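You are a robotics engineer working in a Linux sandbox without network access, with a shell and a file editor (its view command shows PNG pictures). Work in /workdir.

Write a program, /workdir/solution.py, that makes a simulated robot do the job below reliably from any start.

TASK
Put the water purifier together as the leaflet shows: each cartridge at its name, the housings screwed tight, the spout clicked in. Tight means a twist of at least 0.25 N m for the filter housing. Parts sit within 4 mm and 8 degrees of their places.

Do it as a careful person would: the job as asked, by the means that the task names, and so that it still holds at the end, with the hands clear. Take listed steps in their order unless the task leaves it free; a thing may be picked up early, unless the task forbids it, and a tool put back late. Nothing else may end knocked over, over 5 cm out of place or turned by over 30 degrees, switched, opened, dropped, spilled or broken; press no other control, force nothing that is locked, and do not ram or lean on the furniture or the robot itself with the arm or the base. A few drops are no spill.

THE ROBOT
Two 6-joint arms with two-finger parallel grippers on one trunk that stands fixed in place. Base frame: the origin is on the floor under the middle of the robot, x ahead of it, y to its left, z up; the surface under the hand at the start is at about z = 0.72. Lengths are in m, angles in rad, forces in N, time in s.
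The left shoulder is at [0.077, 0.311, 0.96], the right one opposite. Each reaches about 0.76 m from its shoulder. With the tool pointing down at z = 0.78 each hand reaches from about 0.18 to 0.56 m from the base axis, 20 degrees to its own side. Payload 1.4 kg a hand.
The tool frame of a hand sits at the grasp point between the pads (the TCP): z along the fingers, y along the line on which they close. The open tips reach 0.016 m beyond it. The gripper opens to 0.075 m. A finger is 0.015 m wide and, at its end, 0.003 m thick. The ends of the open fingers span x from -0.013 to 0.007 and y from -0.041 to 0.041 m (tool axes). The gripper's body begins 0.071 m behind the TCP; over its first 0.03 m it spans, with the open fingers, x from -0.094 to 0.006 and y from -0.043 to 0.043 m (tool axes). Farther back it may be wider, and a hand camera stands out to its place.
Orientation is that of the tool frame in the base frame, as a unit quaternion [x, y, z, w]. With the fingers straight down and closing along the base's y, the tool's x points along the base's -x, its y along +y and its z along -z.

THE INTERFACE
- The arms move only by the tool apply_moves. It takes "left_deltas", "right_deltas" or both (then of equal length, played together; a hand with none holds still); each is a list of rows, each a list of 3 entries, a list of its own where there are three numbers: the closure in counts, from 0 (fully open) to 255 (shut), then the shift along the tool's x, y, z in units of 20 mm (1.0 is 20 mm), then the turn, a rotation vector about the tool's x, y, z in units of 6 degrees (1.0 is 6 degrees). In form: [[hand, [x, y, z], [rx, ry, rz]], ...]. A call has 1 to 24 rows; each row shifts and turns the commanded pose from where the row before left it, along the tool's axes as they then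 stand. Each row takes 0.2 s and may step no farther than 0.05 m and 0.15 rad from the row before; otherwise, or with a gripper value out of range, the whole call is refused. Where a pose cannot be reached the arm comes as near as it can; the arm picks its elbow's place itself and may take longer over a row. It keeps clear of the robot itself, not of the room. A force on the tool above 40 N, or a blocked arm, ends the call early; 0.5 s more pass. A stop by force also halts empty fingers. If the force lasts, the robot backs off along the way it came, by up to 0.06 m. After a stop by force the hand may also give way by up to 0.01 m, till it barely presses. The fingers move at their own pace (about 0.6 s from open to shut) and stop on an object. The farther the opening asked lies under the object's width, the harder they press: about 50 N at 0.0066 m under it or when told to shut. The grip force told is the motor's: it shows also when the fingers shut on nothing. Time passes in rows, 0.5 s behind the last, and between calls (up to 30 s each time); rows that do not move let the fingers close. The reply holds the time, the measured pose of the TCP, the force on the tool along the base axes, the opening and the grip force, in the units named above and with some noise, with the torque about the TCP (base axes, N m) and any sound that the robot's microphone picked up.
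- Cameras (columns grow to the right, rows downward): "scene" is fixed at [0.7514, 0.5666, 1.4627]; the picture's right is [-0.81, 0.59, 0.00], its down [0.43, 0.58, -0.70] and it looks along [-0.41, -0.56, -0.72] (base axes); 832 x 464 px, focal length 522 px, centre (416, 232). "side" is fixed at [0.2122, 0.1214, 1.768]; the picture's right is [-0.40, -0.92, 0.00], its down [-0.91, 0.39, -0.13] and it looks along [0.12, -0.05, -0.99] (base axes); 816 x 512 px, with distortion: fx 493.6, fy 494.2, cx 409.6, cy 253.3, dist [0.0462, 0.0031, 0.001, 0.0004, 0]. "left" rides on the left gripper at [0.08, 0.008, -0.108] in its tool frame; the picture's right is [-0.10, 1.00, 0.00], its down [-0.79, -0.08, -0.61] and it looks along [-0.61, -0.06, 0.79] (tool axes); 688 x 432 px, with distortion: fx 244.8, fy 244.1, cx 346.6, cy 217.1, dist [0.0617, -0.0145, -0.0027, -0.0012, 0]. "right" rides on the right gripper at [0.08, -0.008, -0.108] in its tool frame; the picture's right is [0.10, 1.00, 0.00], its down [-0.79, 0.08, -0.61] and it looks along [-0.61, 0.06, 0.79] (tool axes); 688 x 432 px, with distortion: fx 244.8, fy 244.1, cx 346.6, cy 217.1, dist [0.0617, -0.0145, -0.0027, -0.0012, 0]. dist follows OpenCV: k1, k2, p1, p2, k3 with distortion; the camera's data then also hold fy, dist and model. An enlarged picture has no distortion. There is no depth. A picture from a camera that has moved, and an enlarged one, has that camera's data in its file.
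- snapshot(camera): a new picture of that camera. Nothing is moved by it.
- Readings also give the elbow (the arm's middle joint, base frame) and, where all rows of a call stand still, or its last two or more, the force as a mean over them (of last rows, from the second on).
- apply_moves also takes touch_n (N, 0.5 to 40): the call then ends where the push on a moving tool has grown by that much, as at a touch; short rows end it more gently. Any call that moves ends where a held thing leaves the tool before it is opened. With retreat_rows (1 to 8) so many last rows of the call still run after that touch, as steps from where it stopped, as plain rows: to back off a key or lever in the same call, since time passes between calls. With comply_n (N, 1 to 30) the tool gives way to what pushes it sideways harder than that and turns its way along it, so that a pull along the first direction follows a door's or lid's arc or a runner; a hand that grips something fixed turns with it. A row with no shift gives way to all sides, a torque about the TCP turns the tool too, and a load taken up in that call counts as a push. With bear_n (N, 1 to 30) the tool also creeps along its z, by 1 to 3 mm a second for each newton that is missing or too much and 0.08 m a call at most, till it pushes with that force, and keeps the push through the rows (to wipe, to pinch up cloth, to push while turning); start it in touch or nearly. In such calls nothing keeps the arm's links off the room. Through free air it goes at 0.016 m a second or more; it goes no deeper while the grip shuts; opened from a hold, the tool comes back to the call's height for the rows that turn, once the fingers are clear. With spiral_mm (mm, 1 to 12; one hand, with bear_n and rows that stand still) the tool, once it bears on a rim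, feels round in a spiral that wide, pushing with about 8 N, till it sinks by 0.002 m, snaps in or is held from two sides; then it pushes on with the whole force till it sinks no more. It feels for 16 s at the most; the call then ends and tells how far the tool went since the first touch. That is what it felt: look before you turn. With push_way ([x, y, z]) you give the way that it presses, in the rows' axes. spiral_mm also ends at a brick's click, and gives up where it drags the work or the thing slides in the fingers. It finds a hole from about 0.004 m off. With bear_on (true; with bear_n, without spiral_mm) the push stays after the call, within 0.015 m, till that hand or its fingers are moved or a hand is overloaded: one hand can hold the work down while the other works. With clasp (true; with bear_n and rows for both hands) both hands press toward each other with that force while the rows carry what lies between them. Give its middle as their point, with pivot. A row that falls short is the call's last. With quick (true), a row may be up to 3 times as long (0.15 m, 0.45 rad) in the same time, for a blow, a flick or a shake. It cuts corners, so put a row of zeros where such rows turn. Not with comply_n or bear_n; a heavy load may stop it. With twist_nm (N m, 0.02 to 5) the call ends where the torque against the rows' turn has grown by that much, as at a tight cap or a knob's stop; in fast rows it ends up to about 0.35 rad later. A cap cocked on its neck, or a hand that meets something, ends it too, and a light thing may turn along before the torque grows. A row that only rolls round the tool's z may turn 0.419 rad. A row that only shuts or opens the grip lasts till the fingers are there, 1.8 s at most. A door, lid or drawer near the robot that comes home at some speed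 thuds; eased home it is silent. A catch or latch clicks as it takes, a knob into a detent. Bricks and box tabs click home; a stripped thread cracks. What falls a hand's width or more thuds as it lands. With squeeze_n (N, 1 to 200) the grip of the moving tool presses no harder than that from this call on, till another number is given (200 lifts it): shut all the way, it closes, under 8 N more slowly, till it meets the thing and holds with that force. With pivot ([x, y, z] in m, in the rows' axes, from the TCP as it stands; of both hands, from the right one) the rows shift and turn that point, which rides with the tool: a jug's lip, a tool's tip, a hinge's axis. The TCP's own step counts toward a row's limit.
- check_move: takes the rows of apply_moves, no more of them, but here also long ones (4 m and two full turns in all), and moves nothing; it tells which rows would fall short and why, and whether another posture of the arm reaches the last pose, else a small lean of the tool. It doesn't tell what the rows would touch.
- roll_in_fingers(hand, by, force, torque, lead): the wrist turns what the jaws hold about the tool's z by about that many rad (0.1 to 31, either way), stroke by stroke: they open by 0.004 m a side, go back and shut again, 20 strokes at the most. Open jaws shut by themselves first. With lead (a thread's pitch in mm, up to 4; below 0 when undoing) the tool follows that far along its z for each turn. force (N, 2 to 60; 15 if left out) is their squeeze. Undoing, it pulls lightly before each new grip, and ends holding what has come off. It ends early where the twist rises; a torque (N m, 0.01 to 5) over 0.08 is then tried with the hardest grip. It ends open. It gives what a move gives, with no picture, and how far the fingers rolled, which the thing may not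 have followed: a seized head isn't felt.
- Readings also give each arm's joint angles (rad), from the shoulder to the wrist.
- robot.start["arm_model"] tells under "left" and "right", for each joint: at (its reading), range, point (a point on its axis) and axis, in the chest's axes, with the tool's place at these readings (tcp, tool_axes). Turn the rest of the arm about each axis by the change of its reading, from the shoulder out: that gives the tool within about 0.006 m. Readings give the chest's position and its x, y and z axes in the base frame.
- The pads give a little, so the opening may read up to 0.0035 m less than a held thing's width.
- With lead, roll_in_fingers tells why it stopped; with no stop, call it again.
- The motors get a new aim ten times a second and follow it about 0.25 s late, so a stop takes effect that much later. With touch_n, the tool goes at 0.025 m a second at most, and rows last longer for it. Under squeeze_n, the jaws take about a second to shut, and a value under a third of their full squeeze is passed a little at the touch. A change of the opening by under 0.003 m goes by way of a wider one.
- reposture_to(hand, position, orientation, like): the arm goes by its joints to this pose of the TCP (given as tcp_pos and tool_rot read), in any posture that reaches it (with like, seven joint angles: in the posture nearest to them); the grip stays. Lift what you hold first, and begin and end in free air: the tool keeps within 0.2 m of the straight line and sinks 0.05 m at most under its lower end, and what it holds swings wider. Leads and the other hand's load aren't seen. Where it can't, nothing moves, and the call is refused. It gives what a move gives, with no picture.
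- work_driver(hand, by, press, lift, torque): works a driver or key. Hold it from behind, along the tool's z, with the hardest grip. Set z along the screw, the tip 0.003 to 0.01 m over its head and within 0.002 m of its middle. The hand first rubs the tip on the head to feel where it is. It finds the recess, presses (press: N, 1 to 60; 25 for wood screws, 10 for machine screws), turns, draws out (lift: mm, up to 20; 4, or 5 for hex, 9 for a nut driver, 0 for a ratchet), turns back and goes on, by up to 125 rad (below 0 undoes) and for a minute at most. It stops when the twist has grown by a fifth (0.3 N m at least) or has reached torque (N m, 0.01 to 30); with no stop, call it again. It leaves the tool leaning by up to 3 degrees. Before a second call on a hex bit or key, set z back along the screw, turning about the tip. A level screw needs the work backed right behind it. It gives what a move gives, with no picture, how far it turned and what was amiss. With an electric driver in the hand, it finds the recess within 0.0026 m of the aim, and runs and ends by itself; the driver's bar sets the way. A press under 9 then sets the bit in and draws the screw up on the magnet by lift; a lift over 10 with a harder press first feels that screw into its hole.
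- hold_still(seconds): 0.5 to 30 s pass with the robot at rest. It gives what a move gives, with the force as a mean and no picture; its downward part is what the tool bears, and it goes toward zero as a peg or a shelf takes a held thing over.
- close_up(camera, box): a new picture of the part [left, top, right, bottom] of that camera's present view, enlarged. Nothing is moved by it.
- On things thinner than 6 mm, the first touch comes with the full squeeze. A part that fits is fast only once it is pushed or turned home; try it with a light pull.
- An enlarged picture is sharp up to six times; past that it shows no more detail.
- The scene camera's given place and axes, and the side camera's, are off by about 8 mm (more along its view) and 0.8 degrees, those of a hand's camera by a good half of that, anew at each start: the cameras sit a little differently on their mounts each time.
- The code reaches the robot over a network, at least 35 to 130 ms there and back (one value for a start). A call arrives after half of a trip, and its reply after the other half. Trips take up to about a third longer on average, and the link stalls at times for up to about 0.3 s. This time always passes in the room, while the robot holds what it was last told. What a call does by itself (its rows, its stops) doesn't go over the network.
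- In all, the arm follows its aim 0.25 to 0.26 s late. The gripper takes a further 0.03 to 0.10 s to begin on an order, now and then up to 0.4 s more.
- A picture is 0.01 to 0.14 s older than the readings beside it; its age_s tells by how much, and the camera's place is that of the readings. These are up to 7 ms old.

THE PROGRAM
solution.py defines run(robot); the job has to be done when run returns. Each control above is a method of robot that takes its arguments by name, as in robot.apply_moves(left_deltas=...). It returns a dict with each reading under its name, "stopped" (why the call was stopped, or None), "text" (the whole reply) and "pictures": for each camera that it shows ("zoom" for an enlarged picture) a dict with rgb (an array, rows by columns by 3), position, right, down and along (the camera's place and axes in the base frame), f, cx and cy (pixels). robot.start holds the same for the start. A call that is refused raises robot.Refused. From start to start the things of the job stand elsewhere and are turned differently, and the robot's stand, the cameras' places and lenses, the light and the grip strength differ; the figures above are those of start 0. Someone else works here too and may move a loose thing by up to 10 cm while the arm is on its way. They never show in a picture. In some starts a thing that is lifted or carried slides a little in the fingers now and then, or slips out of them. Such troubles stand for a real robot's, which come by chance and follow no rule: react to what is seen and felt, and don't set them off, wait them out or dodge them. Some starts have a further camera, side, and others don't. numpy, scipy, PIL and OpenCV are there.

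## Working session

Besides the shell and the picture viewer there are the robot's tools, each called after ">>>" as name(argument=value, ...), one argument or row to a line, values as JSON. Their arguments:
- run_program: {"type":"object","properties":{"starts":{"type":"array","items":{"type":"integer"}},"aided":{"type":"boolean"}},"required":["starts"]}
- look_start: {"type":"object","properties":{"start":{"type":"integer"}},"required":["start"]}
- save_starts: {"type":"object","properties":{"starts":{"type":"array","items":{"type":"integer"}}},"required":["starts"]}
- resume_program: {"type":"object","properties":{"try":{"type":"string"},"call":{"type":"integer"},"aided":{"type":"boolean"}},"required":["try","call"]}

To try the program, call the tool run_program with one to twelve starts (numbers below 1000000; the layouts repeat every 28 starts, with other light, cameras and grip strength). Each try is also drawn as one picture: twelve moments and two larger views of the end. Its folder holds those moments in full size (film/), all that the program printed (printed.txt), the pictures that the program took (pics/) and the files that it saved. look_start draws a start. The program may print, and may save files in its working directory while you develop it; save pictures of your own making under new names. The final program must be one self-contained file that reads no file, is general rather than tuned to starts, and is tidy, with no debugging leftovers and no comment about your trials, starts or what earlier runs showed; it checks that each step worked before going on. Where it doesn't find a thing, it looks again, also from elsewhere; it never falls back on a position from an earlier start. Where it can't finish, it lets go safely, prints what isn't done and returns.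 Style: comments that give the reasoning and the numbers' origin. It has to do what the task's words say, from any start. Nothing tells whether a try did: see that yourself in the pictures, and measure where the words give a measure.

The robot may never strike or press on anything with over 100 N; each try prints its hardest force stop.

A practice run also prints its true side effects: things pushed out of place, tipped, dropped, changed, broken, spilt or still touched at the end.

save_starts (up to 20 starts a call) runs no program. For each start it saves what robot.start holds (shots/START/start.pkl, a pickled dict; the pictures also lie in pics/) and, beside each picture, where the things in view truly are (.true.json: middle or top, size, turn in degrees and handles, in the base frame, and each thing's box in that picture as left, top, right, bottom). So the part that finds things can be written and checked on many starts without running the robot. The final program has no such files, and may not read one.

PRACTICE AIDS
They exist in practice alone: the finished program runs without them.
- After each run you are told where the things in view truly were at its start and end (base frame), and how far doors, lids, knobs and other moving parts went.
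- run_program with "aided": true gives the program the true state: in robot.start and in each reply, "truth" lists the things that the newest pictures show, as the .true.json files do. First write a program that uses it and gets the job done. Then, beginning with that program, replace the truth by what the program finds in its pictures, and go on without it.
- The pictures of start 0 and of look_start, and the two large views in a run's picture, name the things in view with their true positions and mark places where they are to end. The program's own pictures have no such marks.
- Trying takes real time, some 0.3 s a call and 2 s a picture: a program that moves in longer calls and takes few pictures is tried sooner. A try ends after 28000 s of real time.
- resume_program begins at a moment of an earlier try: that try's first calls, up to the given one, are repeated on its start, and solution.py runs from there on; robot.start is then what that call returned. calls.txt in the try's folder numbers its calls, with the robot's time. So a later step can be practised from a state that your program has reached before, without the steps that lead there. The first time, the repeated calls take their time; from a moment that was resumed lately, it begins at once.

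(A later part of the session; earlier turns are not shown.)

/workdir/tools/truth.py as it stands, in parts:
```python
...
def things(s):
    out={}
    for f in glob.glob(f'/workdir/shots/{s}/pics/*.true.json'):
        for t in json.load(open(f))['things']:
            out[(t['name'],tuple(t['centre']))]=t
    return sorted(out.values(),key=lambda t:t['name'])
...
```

View /workdir/view/a.png

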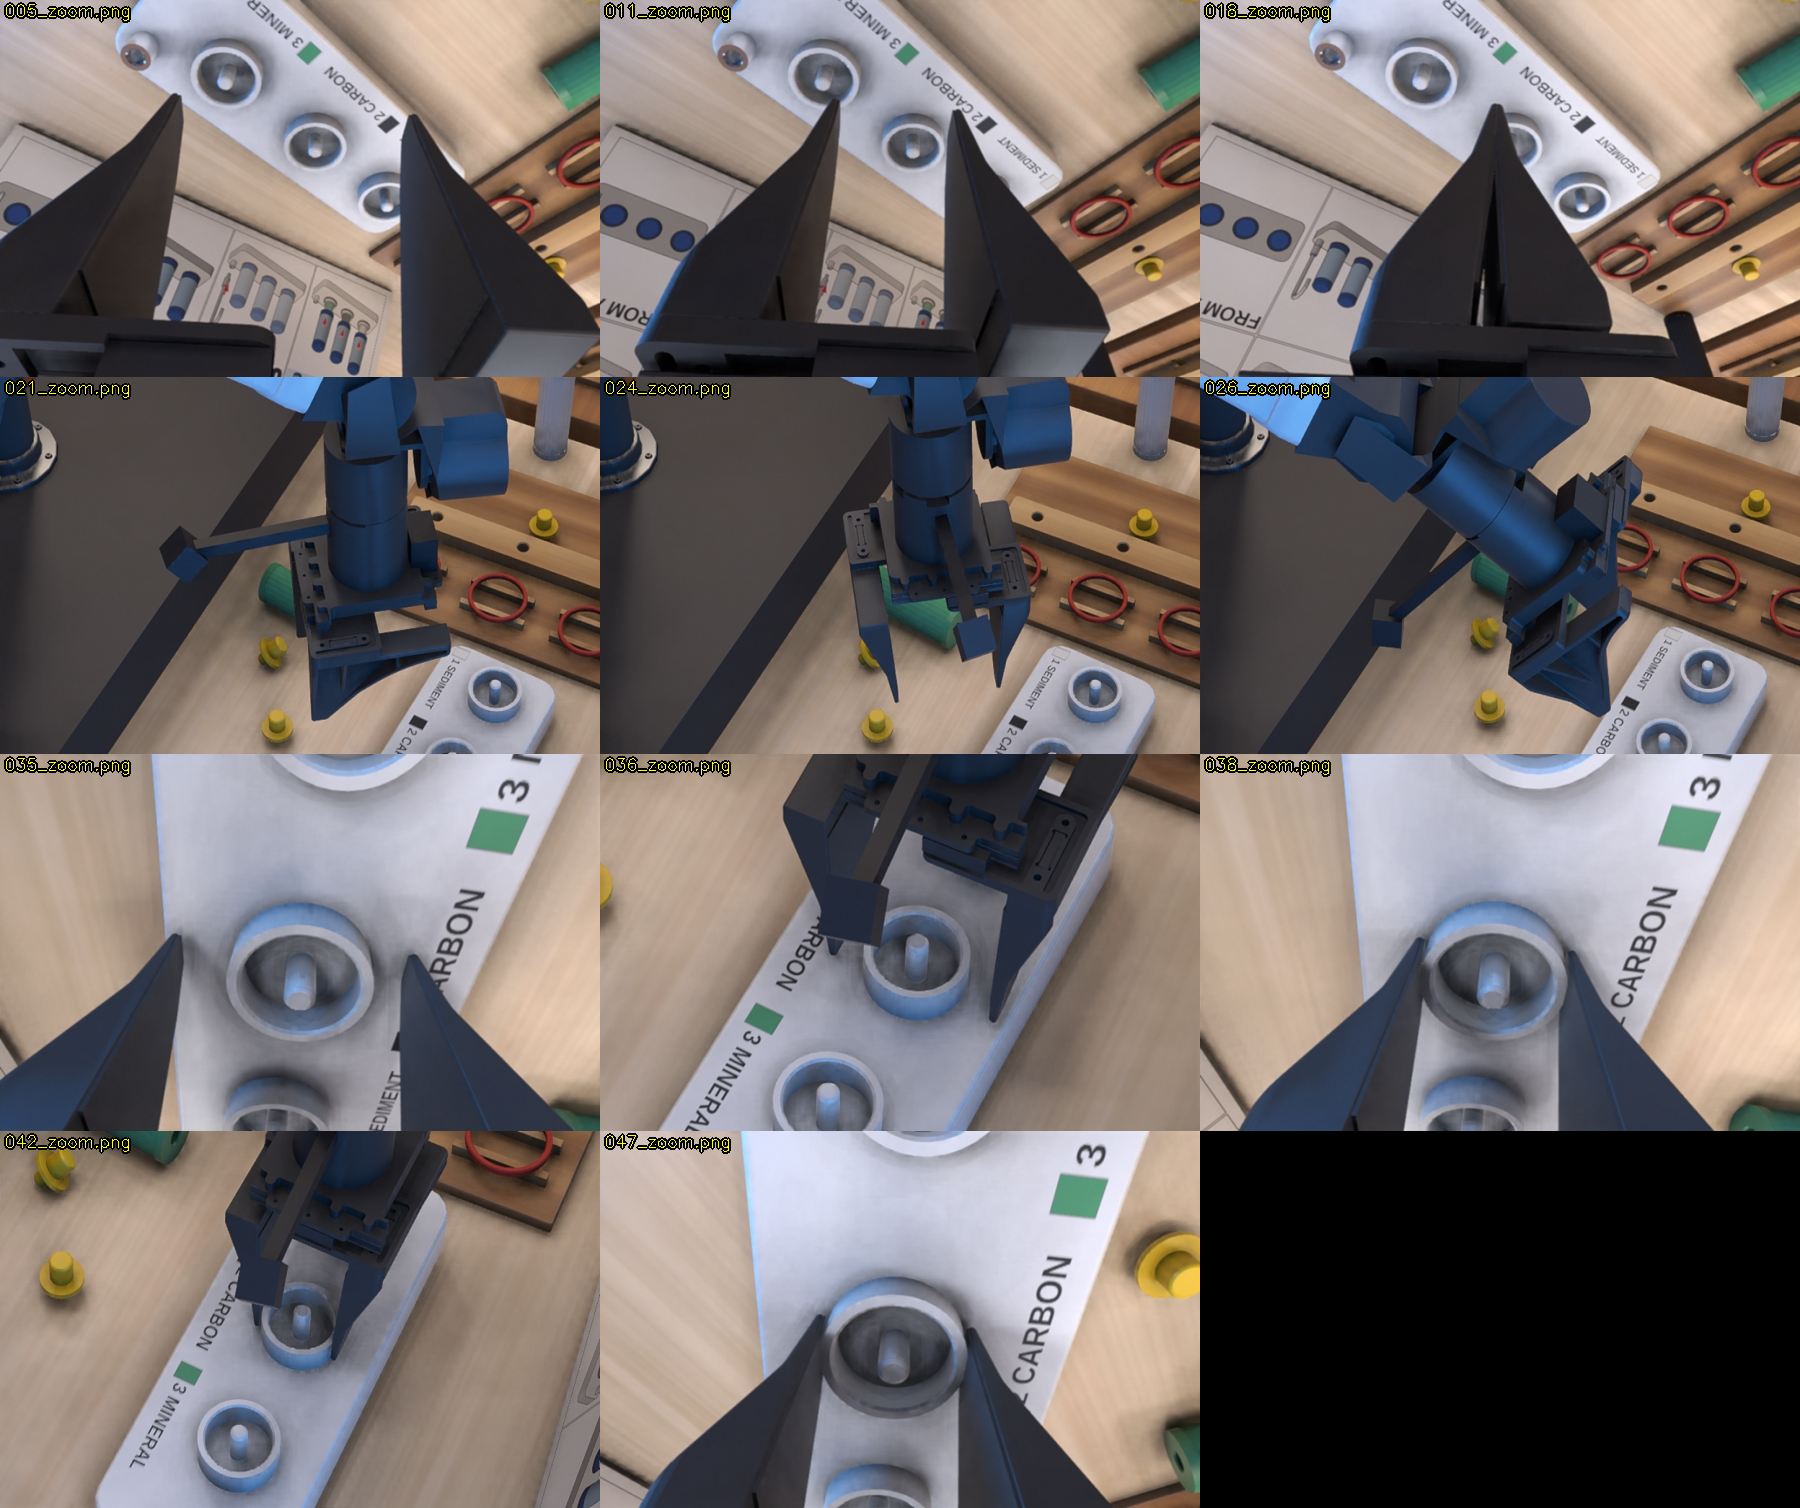

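```bash
cd /workdir; ls; ls exp tools view | head -100; cat exp/lib1.py
```

```text
exp
pics
runs
shots
solution.py
start0
tools
view
exp:
e1.py
e2.py
e3.py
lib0.py
lib1.py

tools:
basefit.py
data.py
efit.py
g1.py
g2.py
g3.py
g4.py
kin0.py
mos.py
truth.py

view:
E1.pkl
E2.pkl
V.pkl
V2.pkl
a.png
b.png
o1.txt
o2.txt
import numpy as np,pickle,time,cv2
from scipy.spatial.transform import Rotation as Rot
np.set_printoptions(precision=4,suppress=True,linewidth=190)
def rv(v): return Rot.from_rotvec(v).as_matrix()
def lg(R): return Rot.from_matrix(R).as_rotvec()
R0=np.diag([-1.,1,-1]); RT0=np.array([[0,0,1.],[0,1,0],[-1,0,0]])
def ori(yaw,tilt=0,side=0):
    return rv([0,0,np.radians(yaw)])@rv([np.radians(side),0,0])@rv([0,-np.radians(tilt),0])@R0
IDX=[0,1,3,4,5,6]
LO=np.array([-2.583,-1.536,.035,-1.536,.035,-2.059]);HI=np.array([3.019,2.059,3.054,1.536,3.107,2.059])
def fk(h,q):
    s=1 if h=='left' else -1
    az=-s*q[0]; Z=rv([0,0,az]); ph=q[1]+q[2]-np.pi/2
    P0=np.array([.06,.3*s,.96]); P1=P0+Z@[.02,0,0]; P2=P1+Z@rv([0,q[1],0])@[0,0,.264]
    P3=P2+Z@rv([0,ph,0])@[.245,0,.06]; A=Z@rv([0,ph+q[3],0]); W=P3+A@[.074,0,0]
    B=A@rv([0,0,s*(q[4]-np.pi/2)]); R=B@rv([-s*q[5],0,0])@RT0
    P=np.array([P0,P1,P2,P3,W,W]); AX=np.array([[0,0,-s],Z[:,1],Z[:,1],Z[:,1],s*A[:,2],-s*B[:,0]])
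    return R,W+R@[.044,0,.1663],P,AX
def jac(h,q,pt=None):
    R,p,P,A=fk(h,q); p=p if pt is None else pt
    return np.vstack([np.cross(A,p-P).T,A.T])
def ik(h,R,p):
    s=1 if h=='left' else -1
    W=p-R@[.044,0,.1663]-[.06,.3*s,.96]; az=np.arctan2(W[1],W[0])
    M=rv([0,0,-az])@R@RT0.T
    a=np.arcsin(np.clip(M[1,0],-1,1)); ph=np.arctan2(-M[2,0],M[0,0]); b=np.arctan2(-M[1,2],M[1,1])
    r=np.hypot(W[0],W[1])-.02-.074*np.cos(ph); z=W[2]+.074*np.sin(ph)
    L1=.264;L2=np.hypot(.245,.06); c=(r*r+z*z-L1*L1-L2*L2)/(2*L1*L2)
    if abs(c)>1: return None
    e=np.arccos(c); q2=np.arctan2(r,z)-np.arctan2(L2*np.sin(e),L1+L2*np.cos(e)); q3=e+np.arctan2(.06,.245)
    return np.array([-s*az,q2,q3,ph-(q2+q3-np.pi/2),np.pi/2+s*a,-s*b])
def okq(q,m=0.04): return q is not None and (q>LO+m).all() and (q<HI-m).all() and q[2]>0.45
class Bot:
    def __init__(s,robot):
        s.r=robot; s.last=robot.start; s.log=[]; s.n=0
        s.qc={h:s.q(h) for h in('left','right')}; s.g={'left':0,'right':0}
        d=np.array([.007,.024,.02,.016,.012,.016])
        s.dp={h:d.copy() for h in s.qc}; s.dm={h:-d for h in s.qc}
        s.log.append(dict(n=0,name='start',res={k:v for k,v in robot.start.items() if k!='pictures'}))
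    def pose(s,h): return Rot.from_quat(s.last[h+'_tool_rot']).as_matrix(),np.array(s.last[h+'_tcp_pos'])
    def q(s,h):
        q=np.array(s.last[h+'_joint angles'])[IDX]; J=jac(h,q)[:3]; e=np.array(s.last[h+'_tcp_pos'])-fk(h,q)[1]
        return q+J.T@np.linalg.solve(J@J.T+np.eye(3)*(.1e-3/.6e-3)**2,e)
    def call(s,name,**k):
        r=getattr(s.r,name)(**k); s.n+=1
        if 'time_s' in r: s.last=r
        e=dict(n=s.n,name=name,args=k,res={a:b for a,b in r.items() if a!='pictures'},state={a:b for a,b in s.last.items() if a not in('pictures','arm_model')},qc=dict(s.qc))
        if r.get('pictures'):
            c=list(r['pictures'].values())[0]; e['cam']={a:b for a,b in c.items() if a!='rgb'}
        s.log.append(e)
        return r
    def save(s): pickle.dump(s.log,open('log.pkl','wb'))
    def play(s,h,qs,still=0,**k):
        rows=[]; Rc,pc=fk(h,s.qc[h])[:2]
        for q in qs:
            R,p=fk(h,q)[:2]
            rows.append([s.g[h],list(Rc.T@(p-pc)/0.02),list(lg(Rc.T@R)/np.radians(6))]); Rc,pc=R,p
        rows+=[[s.g[h],[0,0,0],[0,0,0]]]*still
        s.qc[h]=qs[-1]
        while rows:
            r=s.call('apply_moves',**{h+'_deltas':rows[:24]},**k); rows=rows[24:]
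            if r['stopped'] or 'out of reach' in r['text']: print('STOP',r['stopped'],[l for l in r['text'].split('\n') if ':' not in l[:32]]); break
        return r
    def goq(s,h,qd,still=0,tol=0.0007,v=0.04,**k):
        q0=s.q(h); e=qd-q0; off0=s.qc[h]-q0
        off=np.where(e>tol,s.dp[h],np.where(e<-tol,s.dm[h],np.clip(off0,s.dm[h]*.8,s.dp[h]*.8)))
        qc=np.clip(qd+off,LO+.003,HI-.003); a=s.qc[h]
        n=1
        while True:
            qs=[a+(qc-a)*(i+1)/n for i in range(n)]; F=[fk(h,q) for q in [a]+qs]
            if all(np.linalg.norm(F[i][1]-F[i+1][1])<v and np.linalg.norm(lg(F[i][0].T@F[i+1][0]))<.14 for i in range(n)): break
            n+=1
        r=s.play(h,qs,still,**k); q1=s.q(h); mv=q1-q0; lag=qc-q1
        for j in range(6):
            if e[j]>tol: s.dp[h][j]=lag[j] if mv[j]>0.0007 else lag[j]+0.001
            elif e[j]<-tol: s.dm[h][j]=lag[j] if mv[j]<-0.0007 else lag[j]-0.001
        R,p=fk(h,qd)[:2]; Rm,pm=fk(h,q1)[:2]
        print(s.n,h,'e',e*1e3,'left',(qd-q1)*1e3,'lag',lag*1e3,'mm',(pm-p)*1e3,'F',r[h+'_wrist_force'])
        return np.linalg.norm(pm-p)
    def goto(s,h,R,p,it=1,**k):
        q=ik(h,R,np.array(p,float))
        if not okq(q): print('unreachable',h,p,q); return False
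        for i in range(it):
            if s.goq(h,q,**k)<0.0004: break
        return True
    def grip(s,h,g,n=3,**k):
        s.g[h]=g
        r=s.call('apply_moves',**{h+'_deltas':[[g,[0,0,0],[0,0,0]]]*n},**k)
        print(s.n,'grip',r[h+'_opening'],r[h+'_finger_force'],r['stopped']); return r
    def snap(s,h): return s.call('snapshot',camera=h)['pictures'][h]
    def zoom(s,h,box): return s.call('close_up',camera=h,box=[int(b) for b in box])['pictures']['zoom']
    def zoomat(s,h,c,P,w):
        u=proj(c,P); hh=w*.628; u=np.clip(u,[w/2,hh/2],[688-w/2,432-hh/2])
        return s.zoom(h,[u[0]-w/2,u[1]-hh/2,u[0]+w/2,u[1]+hh/2])
def proj(c,P):
    d=np.asarray(P)-c['position']; z=d@c['along']
    return np.stack([c['cx']+c['f']*(d@c['right'])/z,c['cy']+c['f']*(d@c['down'])/z],-1)
def azim(h,p): return np.degrees(np.arctan2(p[1]-(.3 if h=='left' else -.3),p[0]-.06))
```

```bash
cd /workdir; cat tools/data.py tools/efit.py tools/basefit.py tools/truth.py tools/mos.py; cat tools/g4.py
```

```text
import json,glob,pickle,numpy as np,cv2
def loadpic(png):
    c=json.load(open(png[:-4]+'.json'))
    for k in('position','right','down','along'): c[k]=np.array(c[k])
    c['rgb']=cv2.imread(png)[...,::-1].copy(); c['file']=png
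    return c
def runpics(run):
    "pictures of a run, in order, each with its log entry"
    fs=[f for f in sorted(glob.glob(f'/workdir/runs/{run}/pics/*.png'),key=lambda f:int(f.split('/')[-1].split('_')[0])) if '/000_' not in f]
    L=pickle.load(open(f'/workdir/runs/{run}/log.pkl','rb'))
    E=[l for l in L if l['name'] in('snapshot','close_up')]
    assert len(E)==len(fs),(len(E),len(fs))
    return L,[(f,e) for f,e in zip(fs,E)]
def backproj(c,uv,z):
    uv=np.atleast_2d(uv).astype(float)
    d=c['along']+np.outer((uv[:,0]-c['cx'])/c['f'],c['right'])+np.outer((uv[:,1]-c['cy'])/c['f'],c['down'])
    return c['position']+d*((z-c['position'][2])/d[:,2])[:,None]
"offline edge fitting with free geometry"
import numpy as np,cv2
from scipy.optimize import least_squares
from scipy.spatial.transform import Rotation as Rot
def rv(v): return Rot.from_rotvec(v).as_matrix()
def lg(R): return Rot.from_matrix(R).as_rotvec()
def undist(c):
    if 'dist' not in c: return c
    K=np.array([[c['f'],0,c['cx']],[0,c['fy'],c['cy']],[0,0,1]]); K2=K.copy(); K2[1,1]=c['f']
    c=dict(c); c['rgb']=cv2.undistort(c['rgb'],K,np.array(c['dist'],float),None,K2); del c['dist']; return c
def camR(c):
    R=np.stack([c['right'],c['down'],c['along']],1); u,_,v=np.linalg.svd(R); return u@v
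def pix(c,X): return np.stack([c['cx']-.5+c['f']*X[...,0]/X[...,2],c['cy']-.5+c['f']*X[...,1]/X[...,2]],-1)
def prep(c,s=0.7):
    im=np.log(c['rgb'].astype(np.float32)+12); return cv2.GaussianBlur(im,(0,0),s)
def search(im,u,n,pol,R,valid=None):
    "pol: (N,3) expected colour step along n; zero rows take any step"
    st=max(.5,R/12); s=np.arange(-R-st,R+st*1.01,st); t=np.stack([-n[:,1],n[:,0]],1)
    pr=0
    for k in(-1.2,0,1.2):
        P=(u[:,None]+s[None,:,None]*n[:,None]+k*t[:,None]).astype(np.float32)
        pr=pr+cv2.remap(im,P[...,0],P[...,1],cv2.INTER_LINEAR,borderMode=cv2.BORDER_REPLICATE)/3
    g=(pr[:,2:]-pr[:,:-2])/(2*st); s=s[1:-1]
    sc=np.where((np.abs(pol).sum(1)>0)[:,None],np.einsum('nsc,nc->ns',g,pol),np.linalg.norm(g,axis=2))
    pk=np.zeros_like(sc,bool); pk[:,1:-1]=(sc[:,1:-1]>=sc[:,2:])&(sc[:,1:-1]>sc[:,:-2])&(sc[:,1:-1]>0.008)
    w=np.where(pk,np.sqrt(np.minimum(np.maximum(sc,0),.25))*np.exp(-.5*(s/(R*.7))**2),0)
    i=np.clip(w.argmax(1),1,len(s)-2); r=np.arange(len(u)); a,b,d=sc[r,i-1],sc[r,i],sc[r,i+1]
    off=s[i]+st*np.clip(.5*(a-d)/np.minimum(a-2*b+d,-1e-9),-1,1)
    H,W=im.shape[:2]; ok=(w.max(1)>0)&(u[:,0]>3)&(u[:,0]<W-4)&(u[:,1]>3)&(u[:,1]<H-4)
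    return off,ok,b
def circle(c,r,n,a0=0,a1=2*np.pi):
    a=a0+(np.arange(n)+.5)/n*(a1-a0); N=np.stack([np.cos(a),np.sin(a),0*a],1); return np.asarray(c)+r*N,N
def imnormal(c,R,t,X,T,N):
    Xc=X@R.T+t; u=pix(c,Xc); d=pix(c,Xc+1e-4*T@R.T)-u; n=np.stack([d[:,1],-d[:,0]],1); n/=np.linalg.norm(n,axis=1)[:,None]+1e-12
    e=pix(c,Xc+1e-4*N@R.T)-u; n*=np.sign((n*e).sum(1))[:,None]; return u,n
from efit import *
LUM=np.ones(3)/3**.5; WOOD=np.array([.5,-.1,-.85])
G=dict(H=.030,x0=-.014,pitch=.084,yn=.008,ro=.02355,ri=.0193,hn=.0431,sx=-.04515,sy=-.04,sw=.0051,sh=.00685,gx=.03885,rho=.0035,rc=.0188,L=.14,W=.055,hp=.0483,rp=.005)
def base_model(g,eye):
    X=[];T=[];N=[];P=[];K=[]
    def add(x,n,pol,k,t=None):
        X.append(x);N.append(n);T.append(np.cross([0,0,1.],n) if t is None else t);P.append(np.tile(pol,(len(x),1)));K.append(np.full(len(x),k))
    for i in(-1,0,1):
        c=[g['x0']+i*g['pitch'],g['yn'],g['hn']]
        add(*circle(c,g['ro'],40),-LUM,0); add(*circle(c,g['ri'],40),LUM,1)
        add(*circle([c[0],c[1],g['hp']],g['rp'],10),-LUM,4)
    s=np.linspace(-.7,.7,6)
    for x in(g['sx'],g['gx']):
        for d in(-1,1):
            add(np.stack([x+d*g['sw']+0*s,g['sy']+s*g['sh'],g['H']+0*s],1),np.tile([d,0,0.],(6,1)),LUM,2)
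            add(np.stack([x+s*g['sw'],g['sy']+d*g['sh']+0*s,g['H']+0*s],1),np.tile([0,d,0.],(6,1)),LUM,2)
    o=[];n=[];L,W,rc=g['L'],g['W'],g['rc']
    for d in(-1,1):
        s=np.linspace(-1,1,40)*(L-rc); o.append(np.stack([s,d*W+0*s,0*s],1)); n.append(np.tile([0,d,0.],(40,1)))
        s=np.linspace(-1,1,16)*(W-rc); o.append(np.stack([d*L+0*s,s,0*s],1)); n.append(np.tile([d,0,0.],(16,1)))
    for k,(a,b) in enumerate([(1,1),(-1,1),(-1,-1),(1,-1)]):
        x,m=circle([a*(L-rc),b*(W-rc),0],rc,5,k*np.pi/2,(k+1)*np.pi/2); o.append(x); n.append(m)
    o=np.vstack(o);n=np.vstack(n); c=o-n*g['rho']+[0,0,g['H']-g['rho']]
    v=eye-c; a=(v*n).sum(1); b=v[:,2]; m=(n*b[:,None]-np.outer(a,[0,0,1]))/np.hypot(a,b)[:,None]
    add(c+g['rho']*m,n,WOOD,3); vis=np.r_[np.ones(sum(map(len,X[:-1])),bool),a<0]
    return np.vstack(X),np.vstack(T),np.vstack(N),np.vstack(P),np.concatenate(K),vis
def measure(c,im,R,t,g,rad,model=base_model):
    X,T,N,P,K,vis=model(g,-R.T@t); u,n=imnormal(c,R,t,X,T,N)
    off,ok,st=search(im,u,n,P,rad); ok&=vis
    if 'mask' in c:
        ui=np.clip(u.round().astype(int),0,[im.shape[1]-1,im.shape[0]-1]); ok&=~c['mask'][ui[:,1],ui[:,0]]
    return u+off[:,None]*n,n,ok,K
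def resid(c,R,t,g,m,model=base_model):
    X=model(g,-R.T@t)[0]; e,n,ok,K=m
    return ((pix(c,X@R.T+t)-e)*n).sum(1)[ok]
def fitpose(c,R,t,g,rads=(12,8,5,3,2),model=base_model):
    for rad in rads:
        im=prep(c,max(.7,rad/6)); m=measure(c,im,R,t,g,rad,model)
        x=least_squares(lambda x:np.r_[resid(c,R@rv(x[:3]),t+x[3:],g,m,model),x*[5,5,5,20,20,20]],np.zeros(6),loss='cauchy',f_scale=max(.4,rad/5),max_nfev=15).x
        R,t=R@rv(x[:3]),t+x[3:]
    r=resid(c,R,t,g,m,model); return R,t,(np.abs(r)<.7).sum(),m
def draw(c,R,t,g,m=None,model=base_model,sc=1):
    im=cv2.resize(c['rgb'][...,::-1],None,fx=sc,fy=sc,interpolation=cv2.INTER_CUBIC).copy(); X,T,N,P,K,vis=model(g,-R.T@t)
    for i,p in enumerate((pix(c,X@R.T+t)+.5)*sc-.5):
        if vis[i] and np.abs(p).max()<1e4: cv2.circle(im,tuple((p*8).round().astype(int)),8,(0,0,255) if m is None or m[2][i] else (255,0,255),-1,cv2.LINE_AA,3)
    return im
def fingermask(c):
    "gripper region for an open hand, generous"
    H,W=c['rgb'].shape[:2]; v=c['rgb'].astype(float); dark=(v[...,0]<80)&(v[...,1]<110)
    dark=cv2.morphologyEx(dark.astype(np.uint8),cv2.MORPH_OPEN,np.ones((3,3)))
    n,l=cv2.connectedComponents(dark); keep=np.isin(l,[k for k in np.unique(l[-1]) if k])
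    return cv2.dilate(keep.astype(np.uint8),np.ones((9,9)))>0
def coarse(c,o,yaw,g):
    "brute force over shifts of the prediction, by edge score"
    Rc=camR(c); R=Rc.T@rv([0,0,yaw]); t=Rc.T@(o-c['position']); im=prep(c,c['f']/t[2]*.0012)
    gx=cv2.Sobel(im,cv2.CV_32F,1,0)/8; gy=cv2.Sobel(im,cv2.CV_32F,0,1)/8; best=[]
    H,W=im.shape[:2]
    for dy in np.radians([-6,-3,0,3,6]):
      for sc in(.93,.965,1,1.035,1.07):
        R2=R@rv([0,0,dy]); X,T,N,P,K,vis=base_model(g,-R.T@t); vis=vis&(np.arange(len(X))%3==0)&(K!=4); u,n=imnormal(c,R2,t*sc,X[vis],T[vis],N[vis]); P=P[vis]
        k=c['f']/t[2]*.0012; s=np.arange(-26,27)*k; S=np.stack(np.meshgrid(s,s),-1).reshape(-1,2)
        U=(u[None]+S[:,None]).astype(np.float32)
        a=cv2.remap(gx,U[...,0],U[...,1],cv2.INTER_NEAREST); b=cv2.remap(gy,U[...,0],U[...,1],cv2.INTER_NEAREST)
        e=np.clip((np.einsum('snc,nc->sn',a,(n[:,0,None]*P).astype('f4'))+np.einsum('snc,nc->sn',b,(n[:,1,None]*P).astype('f4')))*float(k/.06),-1,1).sum(1); i=e.argmax()
        best.append((e[i],dy,sc,S[i]))
    e,dy,sc,S=max(best,key=lambda b:b[0]); t=t*sc
    return R@rv([0,0,dy]),t+np.r_[S*t[2]/c['f'],0]
import json,glob,pickle,numpy as np
def things(s):
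    out={}
    for f in glob.glob(f'/workdir/shots/{s}/pics/*.true.json'):
        for t in json.load(open(f))['things']:
            out[(t['name'],tuple(t['centre']))]=t
    return sorted(out.values(),key=lambda t:t['name'])
def start(s): return pickle.load(open(f'/workdir/shots/{s}/start.pkl','rb'))
import sys,cv2,numpy as np
def mosaic(ims,out,cols=2,labels=None,w=None):
    ims=[cv2.imread(i) if isinstance(i,str) else i for i in ims]
    h0,w0=ims[0].shape[:2]
    if w: h0,w0=int(h0*w/w0),w
    ims=[cv2.resize(i,(w0,h0),interpolation=cv2.INTER_AREA) for i in ims]
    if labels:
        for i,l in zip(ims,labels): cv2.putText(i,str(l),(4,16),0,0.55,(0,0,0),3); cv2.putText(i,str(l),(4,16),0,0.55,(0,255,255),1)
    while len(ims)%cols: ims.append(np.zeros_like(ims[0]))
    cv2.imwrite(out,np.vstack([np.hstack(ims[i:i+cols]) for i in range(0,len(ims),cols)]))
if __name__=='__main__':
    fs=sys.argv[3:]; c=int(sys.argv[2])
    mosaic(fs,sys.argv[1],c,[f.split('/')[-1] for f in fs],w=min(688,1800//c))
import pickle,sys,numpy as np
sys.path.insert(0,'../exp'); from lib1 import *
from scipy.optimize import least_squares
np.set_printoptions(precision=2)
D={**pickle.load(open('../view/E1.pkl','rb')),**pickle.load(open('../view/E2.pkl','rb'))}
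def grav(h,q):
    R,p,P,A=fk(h,q)
    ms=[((P[1]+P[2])/2,1.2,1),((P[2]+P[3])/2,1.0,2),((P[3]+P[4])/2,.45,3),(P[4],.4,4),(p-R@[.04,0,.11],.6,5)]
    return np.array([sum(m*np.cross(c-P[j],[0,0,-9.81])@A[j] for c,m,k in ms if k>=j) for j in range(6)])
def gn(res):
    x=np.zeros(64)
    for it in range(2):
        r=res(x); J=np.stack([(res(x+e)-r)/1e-6 for e in np.eye(64)*1e-6],1); w=np.ones(len(r))
        for k in range(8):
            d=-np.linalg.lstsq(J*w[:,None],r*w,rcond=None)[0]; w=1/np.sqrt(1+((r+J@d)/2)**2); w[-64:]=1
        x=x+d
    return x
def Rq(h,d):
    q=d['q']; R,p=fk(h,q)[:2]; return R,p
for run in ['005_start7','005_start35','005_start63','006_start0']:
  L=pickle.load(open(f'../runs/{run}/log.pkl','rb'))
  dirs={}; 
  for h in('left','right'):
    qp=np.array(L[0]['res'][h+'_joint angles'])[IDX]; s=np.zeros(6)
    for l in L[1:]:
        q=np.array(l['state'][h+'_joint angles'])[IDX]; s=np.clip(s+(q-qp)/.004,-1,1); qp=q; dirs[h,l['state']['time_s']]=s
  S=[d for d in D[run] if d['n']>(200 if '005' in run else 120)]
  if '006' in run: S=[d for d in S if d['h']=='right' and d['n']>170]
  for d in S:
    d['g']=grav(d['h'],d['q']); d['s']=dirs[d['h'],d['state']['time_s']]
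    R,p=fk(d['h'],d['q'])[:2]; sg=1 if d['h']=='left' else -1
    d['M']=R.T@d['Rc']; d['m']=R.T@(d['pc']-p)
  for use in ('off','off+sag','off+sag+play','all'):
    def res(x,pr=True):
        out=[]
        for d in S:
            y=x[4:][:30] if d['h']=='left' else x[34:]
            q=d['q']+y[:6]+('sag' in use or use=='all')*y[12:18]*d['g']+('play' in use or use=='all')*y[18:24]*d['s']
            R,p=fk(d['h'],q)[:2]
            if use=='all': o=np.array([.06,.3 if d['h']=='left' else -.3,.9]); B=rv(y[24:27]); R=B@R; p=o+B@(p-o)+y[27:30]
            Rc=R@rv(y[6:9])@d['M']; pc=p+R@(d['m']+y[9:12])
            Rb=rv([0,0,d['yaw']+x[2]]); o=d['o']+[x[0],x[1],x[3]]
            out.append(np.r_[lg(Rc@d['R']@Rb.T)/.002,(pc+Rc@(d['t']+d['R']@[0,0,.04])-o-[0,0,.04])/.0005])
        out=np.array(out)
        if not pr: return out*np.r_[[.002*57.3]*3,[.5]*3]
        sg=np.r_[[.05]*6,[.007]*3,[.004]*3,[.01]*6,[.005]*6,[.01]*3,[.005]*3]
        return np.r_[out.ravel(),x[:4]/[.0005,.0005,.005,.002],x[4:34]/sg,x[34:]/sg]
    x=gn(res); r=res(x,False)
    print(run,use,'rms',np.sqrt((r**2).mean(0)),'base',x[:4]*1e3)
    if use in('off+sag+play','all'):
        for y in(x[4:34],x[34:]): print('   off',y[:6]*1e3,'cam',y[6:12]*1e3,'sag',y[12:18]*1e3,'play',y[18:24]*1e3,y[24:]*1e3 if use=='all' else '')
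```

View /workdir/start0/pics/000_scene.png

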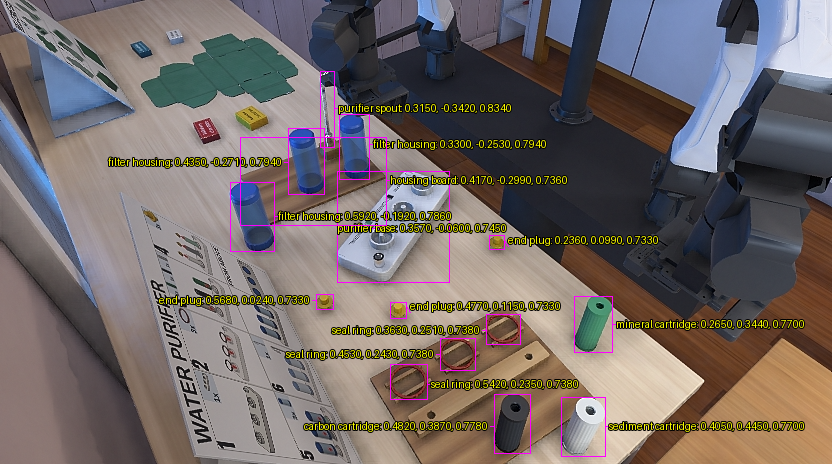

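```bash
cd /workdir; ls runs runs/006_start0 runs/006_start0/pics runs/007_start7/pics; cat exp/e2.py; python3 -c "
import sys; sys.path.insert(0,'tools')
from truth import *
for t in things(0): print({k:v for k,v in t.items() if k!='box'})
"
```

```text
runs:
002_start0
004_start0
005_start35
005_start63
005_start7
006_start0
007_start7

runs/006_start0:
calls.txt
film
film.png
log.pkl
pics
printed.txt
solution.py

runs/006_start0/pics:
000_left.json
000_left.png
000_right.json
000_right.png
000_scene.json
000_scene.png
000_side.json
000_side.png
008_right.json
008_right.png
009_zoom.json
009_zoom.png
038_right.json
038_right.png
039_zoom.json
039_zoom.png
042_right.json
042_right.png
043_zoom.json
043_zoom.png
045_right.json
045_right.png
046_zoom.json
046_zoom.png
047_zoom.json
047_zoom.png
049_right.json
049_right.png
050_zoom.json
050_zoom.png
053_right.json
053_right.png
054_zoom.json
054_zoom.png
056_right.json
056_right.png
057_zoom.json
057_zoom.png
062_right.json
062_right.png
063_zoom.json
063_zoom.png
067_right.json
067_right.png
068_zoom.json
068_zoom.png
071_left.json
071_left.png
072_zoom.json
072_zoom.png
075_left.json
075_left.png
076_zoom.json
076_zoom.png
078_left.json
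078_left.png
079_zoom.json
079_zoom.png
083_left.json
083_left.png
084_zoom.json
084_zoom.png
086_left.json
086_left.png
087_zoom.json
087_zoom.png
091_left.json
091_left.png
092_zoom.json
092_zoom.png
094_left.json
094_left.png
095_zoom.json
095_zoom.png

runs/007_start7/pics:
000_left.json
000_left.png
000_right.json
000_right.png
000_scene.json
000_scene.png
000_side.json
000_side.png
005_zoom.json
005_zoom.png
006_zoom.json
006_zoom.png
008_zoom.json
008_zoom.png
009_zoom.json
009_zoom.png
011_zoom.json
011_zoom.png
012_zoom.json
012_zoom.png
015_zoom.json
015_zoom.png
016_zoom.json
016_zoom.png
018_zoom.json
018_zoom.png
019_zoom.json
019_zoom.png
021_zoom.json
021_zoom.png
024_zoom.json
024_zoom.png
026_zoom.json
026_zoom.png
035_zoom.json
035_zoom.png
036_zoom.json
036_zoom.png
038_zoom.json
038_zoom.png
042_zoom.json
042_zoom.png
047_zoom.json
047_zoom.png
048_zoom.json
048_zoom.png
def run(robot):
    b=Bot(robot)
    T=robot.start['truth']
    def get(n,i=0): return np.array([t for t in T if t['name']==n][i]['centre'])
    def view(h,c,yaw,tilt,side,d,w,it=1,safe=0.93):
        R=ori(azim(h,c)+yaw,tilt,side)
        look=R@np.array([-.42,0,.9]); p=c-look*d-R@[.08,0,-.108]
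        if b.goto(h,R,p,it=it):
            cam=b.snap(h)
            for ww in w: b.zoomat(h,cam,c,ww)
    c=get('purifier base'); h='right'
    b.goto('left',ori(0),[.28,.42,.98])
    view(h,c,0,0,0,.27,[330],it=5)
    rng=np.random.default_rng(0)
    R,p=b.pose(h)
    for i in range(6):
        p=p+rng.normal(size=3)*[.002,.002,.004]; print('small'); b.goto(h,R,p,it=4)
    u=np.array([np.cos(np.radians(26)),np.sin(np.radians(26)),0])
    view(h,c+u*.07,0,0,0,.23,[170]); view(h,c-u*.07,0,-20,0,.23,[170]); view(h,c,0,20,0,.25,[170,330])
    view(h,c+u*.1,60,0,0,.23,[170]);view(h,c,60,15,0,.27,[330]); view(h,c,60,-15,0,.27,[330])
    b.goto(h,ori(20),[.3,-.2,.99])
    sp=get('purifier spout')
    b.goto(h,ori(40,10),[.25,-.42,1.02])
    view(h,sp,50,25,0,.36,[300])
    view(h,sp,90,25,0,.36,[300])
    ho=get('filter housing',2)
    b.goto(h,ori(0,10),[.33,-.25,1.02])
    view(h,ho,0,30,0,.33,[200])
    b.goto(h,ori(0),[.28,-.3,1.0])
    h='left'
    view(h,get('seal ring',0),0,0,0,.23,[130]);view(h,get('seal ring',0),0,-20,0,.23,[130]);view(h,get('seal ring',0),0,25,0,.25,[130])
    b.goto(h,ori(0),[.28,.3,.95])
    view(h,get('end plug',0),0,0,0,.22,[115]);view(h,get('end plug',0),0,30,0,.25,[115])
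    b.goto(h,ori(0),[.28,.3,.95])
    view(h,get('sediment cartridge'),0,25,0,.28,[200]);view(h,get('mineral cartridge'),0,0,0,.26,[200])
    b.save()
{'name': 'carbon cartridge', 'centre': [0.482, 0.387, 0.778], 'size': [0.035, 0.035, 0.1], 'yaw': -22.0, 'tilt': 0, 'foot_top_z': [0.728, 0.828]}
{'name': 'end plug', 'centre': [0.236, 0.099, 0.733], 'size': [0.028, 0.028, 0.027], 'yaw': -8.0, 'tilt': 0, 'foot_top_z': [0.72, 0.747]}
{'name': 'end plug', 'centre': [0.568, 0.024, 0.733], 'size': [0.028, 0.028, 0.027], 'yaw': -44.0, 'tilt': 0, 'foot_top_z': [0.72, 0.747]}
{'name': 'end plug', 'centre': [0.477, 0.115, 0.733], 'size': [0.028, 0.028, 0.027], 'yaw': -111.0, 'tilt': 0, 'foot_top_z': [0.72, 0.747]}
{'name': 'filter housing', 'centre': [0.33, -0.253, 0.794], 'size': [0.054, 0.054, 0.132], 'yaw': -94.0, 'tilt': 0, 'foot_top_z': [0.728, 0.86]}
{'name': 'filter housing', 'centre': [0.435, -0.271, 0.794], 'size': [0.054, 0.054, 0.132], 'yaw': -74.0, 'tilt': 0, 'foot_top_z': [0.728, 0.86]}
{'name': 'filter housing', 'centre': [0.592, -0.192, 0.786], 'size': [0.054, 0.054, 0.132], 'yaw': -177.0, 'tilt': 0, 'foot_top_z': [0.72, 0.852]}
{'name': 'housing board', 'centre': [0.417, -0.299, 0.736], 'size': [0.18, 0.27, 0.032], 'yaw': -94.0, 'tilt': 0, 'foot_top_z': [0.72, 0.752]}
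{'name': 'mineral cartridge', 'centre': [0.265, 0.344, 0.77], 'size': [0.035, 0.035, 0.1], 'yaw': -43.0, 'tilt': 0, 'foot_top_z': [0.72, 0.82]}
{'name': 'purifier base', 'centre': [0.357, -0.06, 0.745], 'size': [0.28, 0.11, 0.05], 'yaw': 26.0, 'tilt': 0, 'foot_top_z': [0.72, 0.77]}
{'name': 'purifier spout', 'centre': [0.315, -0.342, 0.834], 'size': [0.018, 0.069, 0.201], 'yaw': -94.0, 'tilt': 1, 'foot_top_z': [0.733, 0.936]}
{'name': 'seal ring', 'centre': [0.363, 0.251, 0.738], 'size': [0.055, 0.055, 0.005], 'yaw': -95.0, 'tilt': 0, 'foot_top_z': [0.736, 0.741]}
{'name': 'seal ring', 'centre': [0.453, 0.243, 0.738], 'size': [0.055, 0.055, 0.005], 'yaw': -95.0, 'tilt': 0, 'foot_top_z': [0.736, 0.741]}
{'name': 'seal ring', 'centre': [0.542, 0.235, 0.738], 'size': [0.055, 0.055, 0.005], 'yaw': -95.0, 'tilt': 0, 'foot_top_z': [0.736, 0.741]}
{'name': 'sediment cartridge', 'centre': [0.405, 0.445, 0.77], 'size': [0.035, 0.035, 0.1], 'yaw': -48.0, 'tilt': 0, 'foot_top_z': [0.72, 0.82]}
{'name': 'side rail', 'centre': [0.44, 0.611, 0.742], 'size': [0.314, 0.022, 0.012], 'yaw': 0.0, 'tilt': 0, 'foot_top_z': [0.736, 0.748]}
```

```bash
cd /workdir; P=runs/006_start0/pics; python3 tools/mos.py view/a.png 3 $P/063_zoom.png $P/068_zoom.png $P/072_zoom.png $P/079_zoom.png $P/084_zoom.png $P/087_zoom.png $P/092_zoom.png $P/046_zoom.png $P/050_zoom.png; P=runs/007_start7/pics; python3 tools/mos.py view/b.png 3 $P/005_zoom.png $P/006_zoom.png $P/011_zoom.png $P/018_zoom.png $P/019_zoom.png $P/021_zoom.png $P/024_zoom.png $P/026_zoom.png $P/036_zoom.png
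```

```text
(no output)
```

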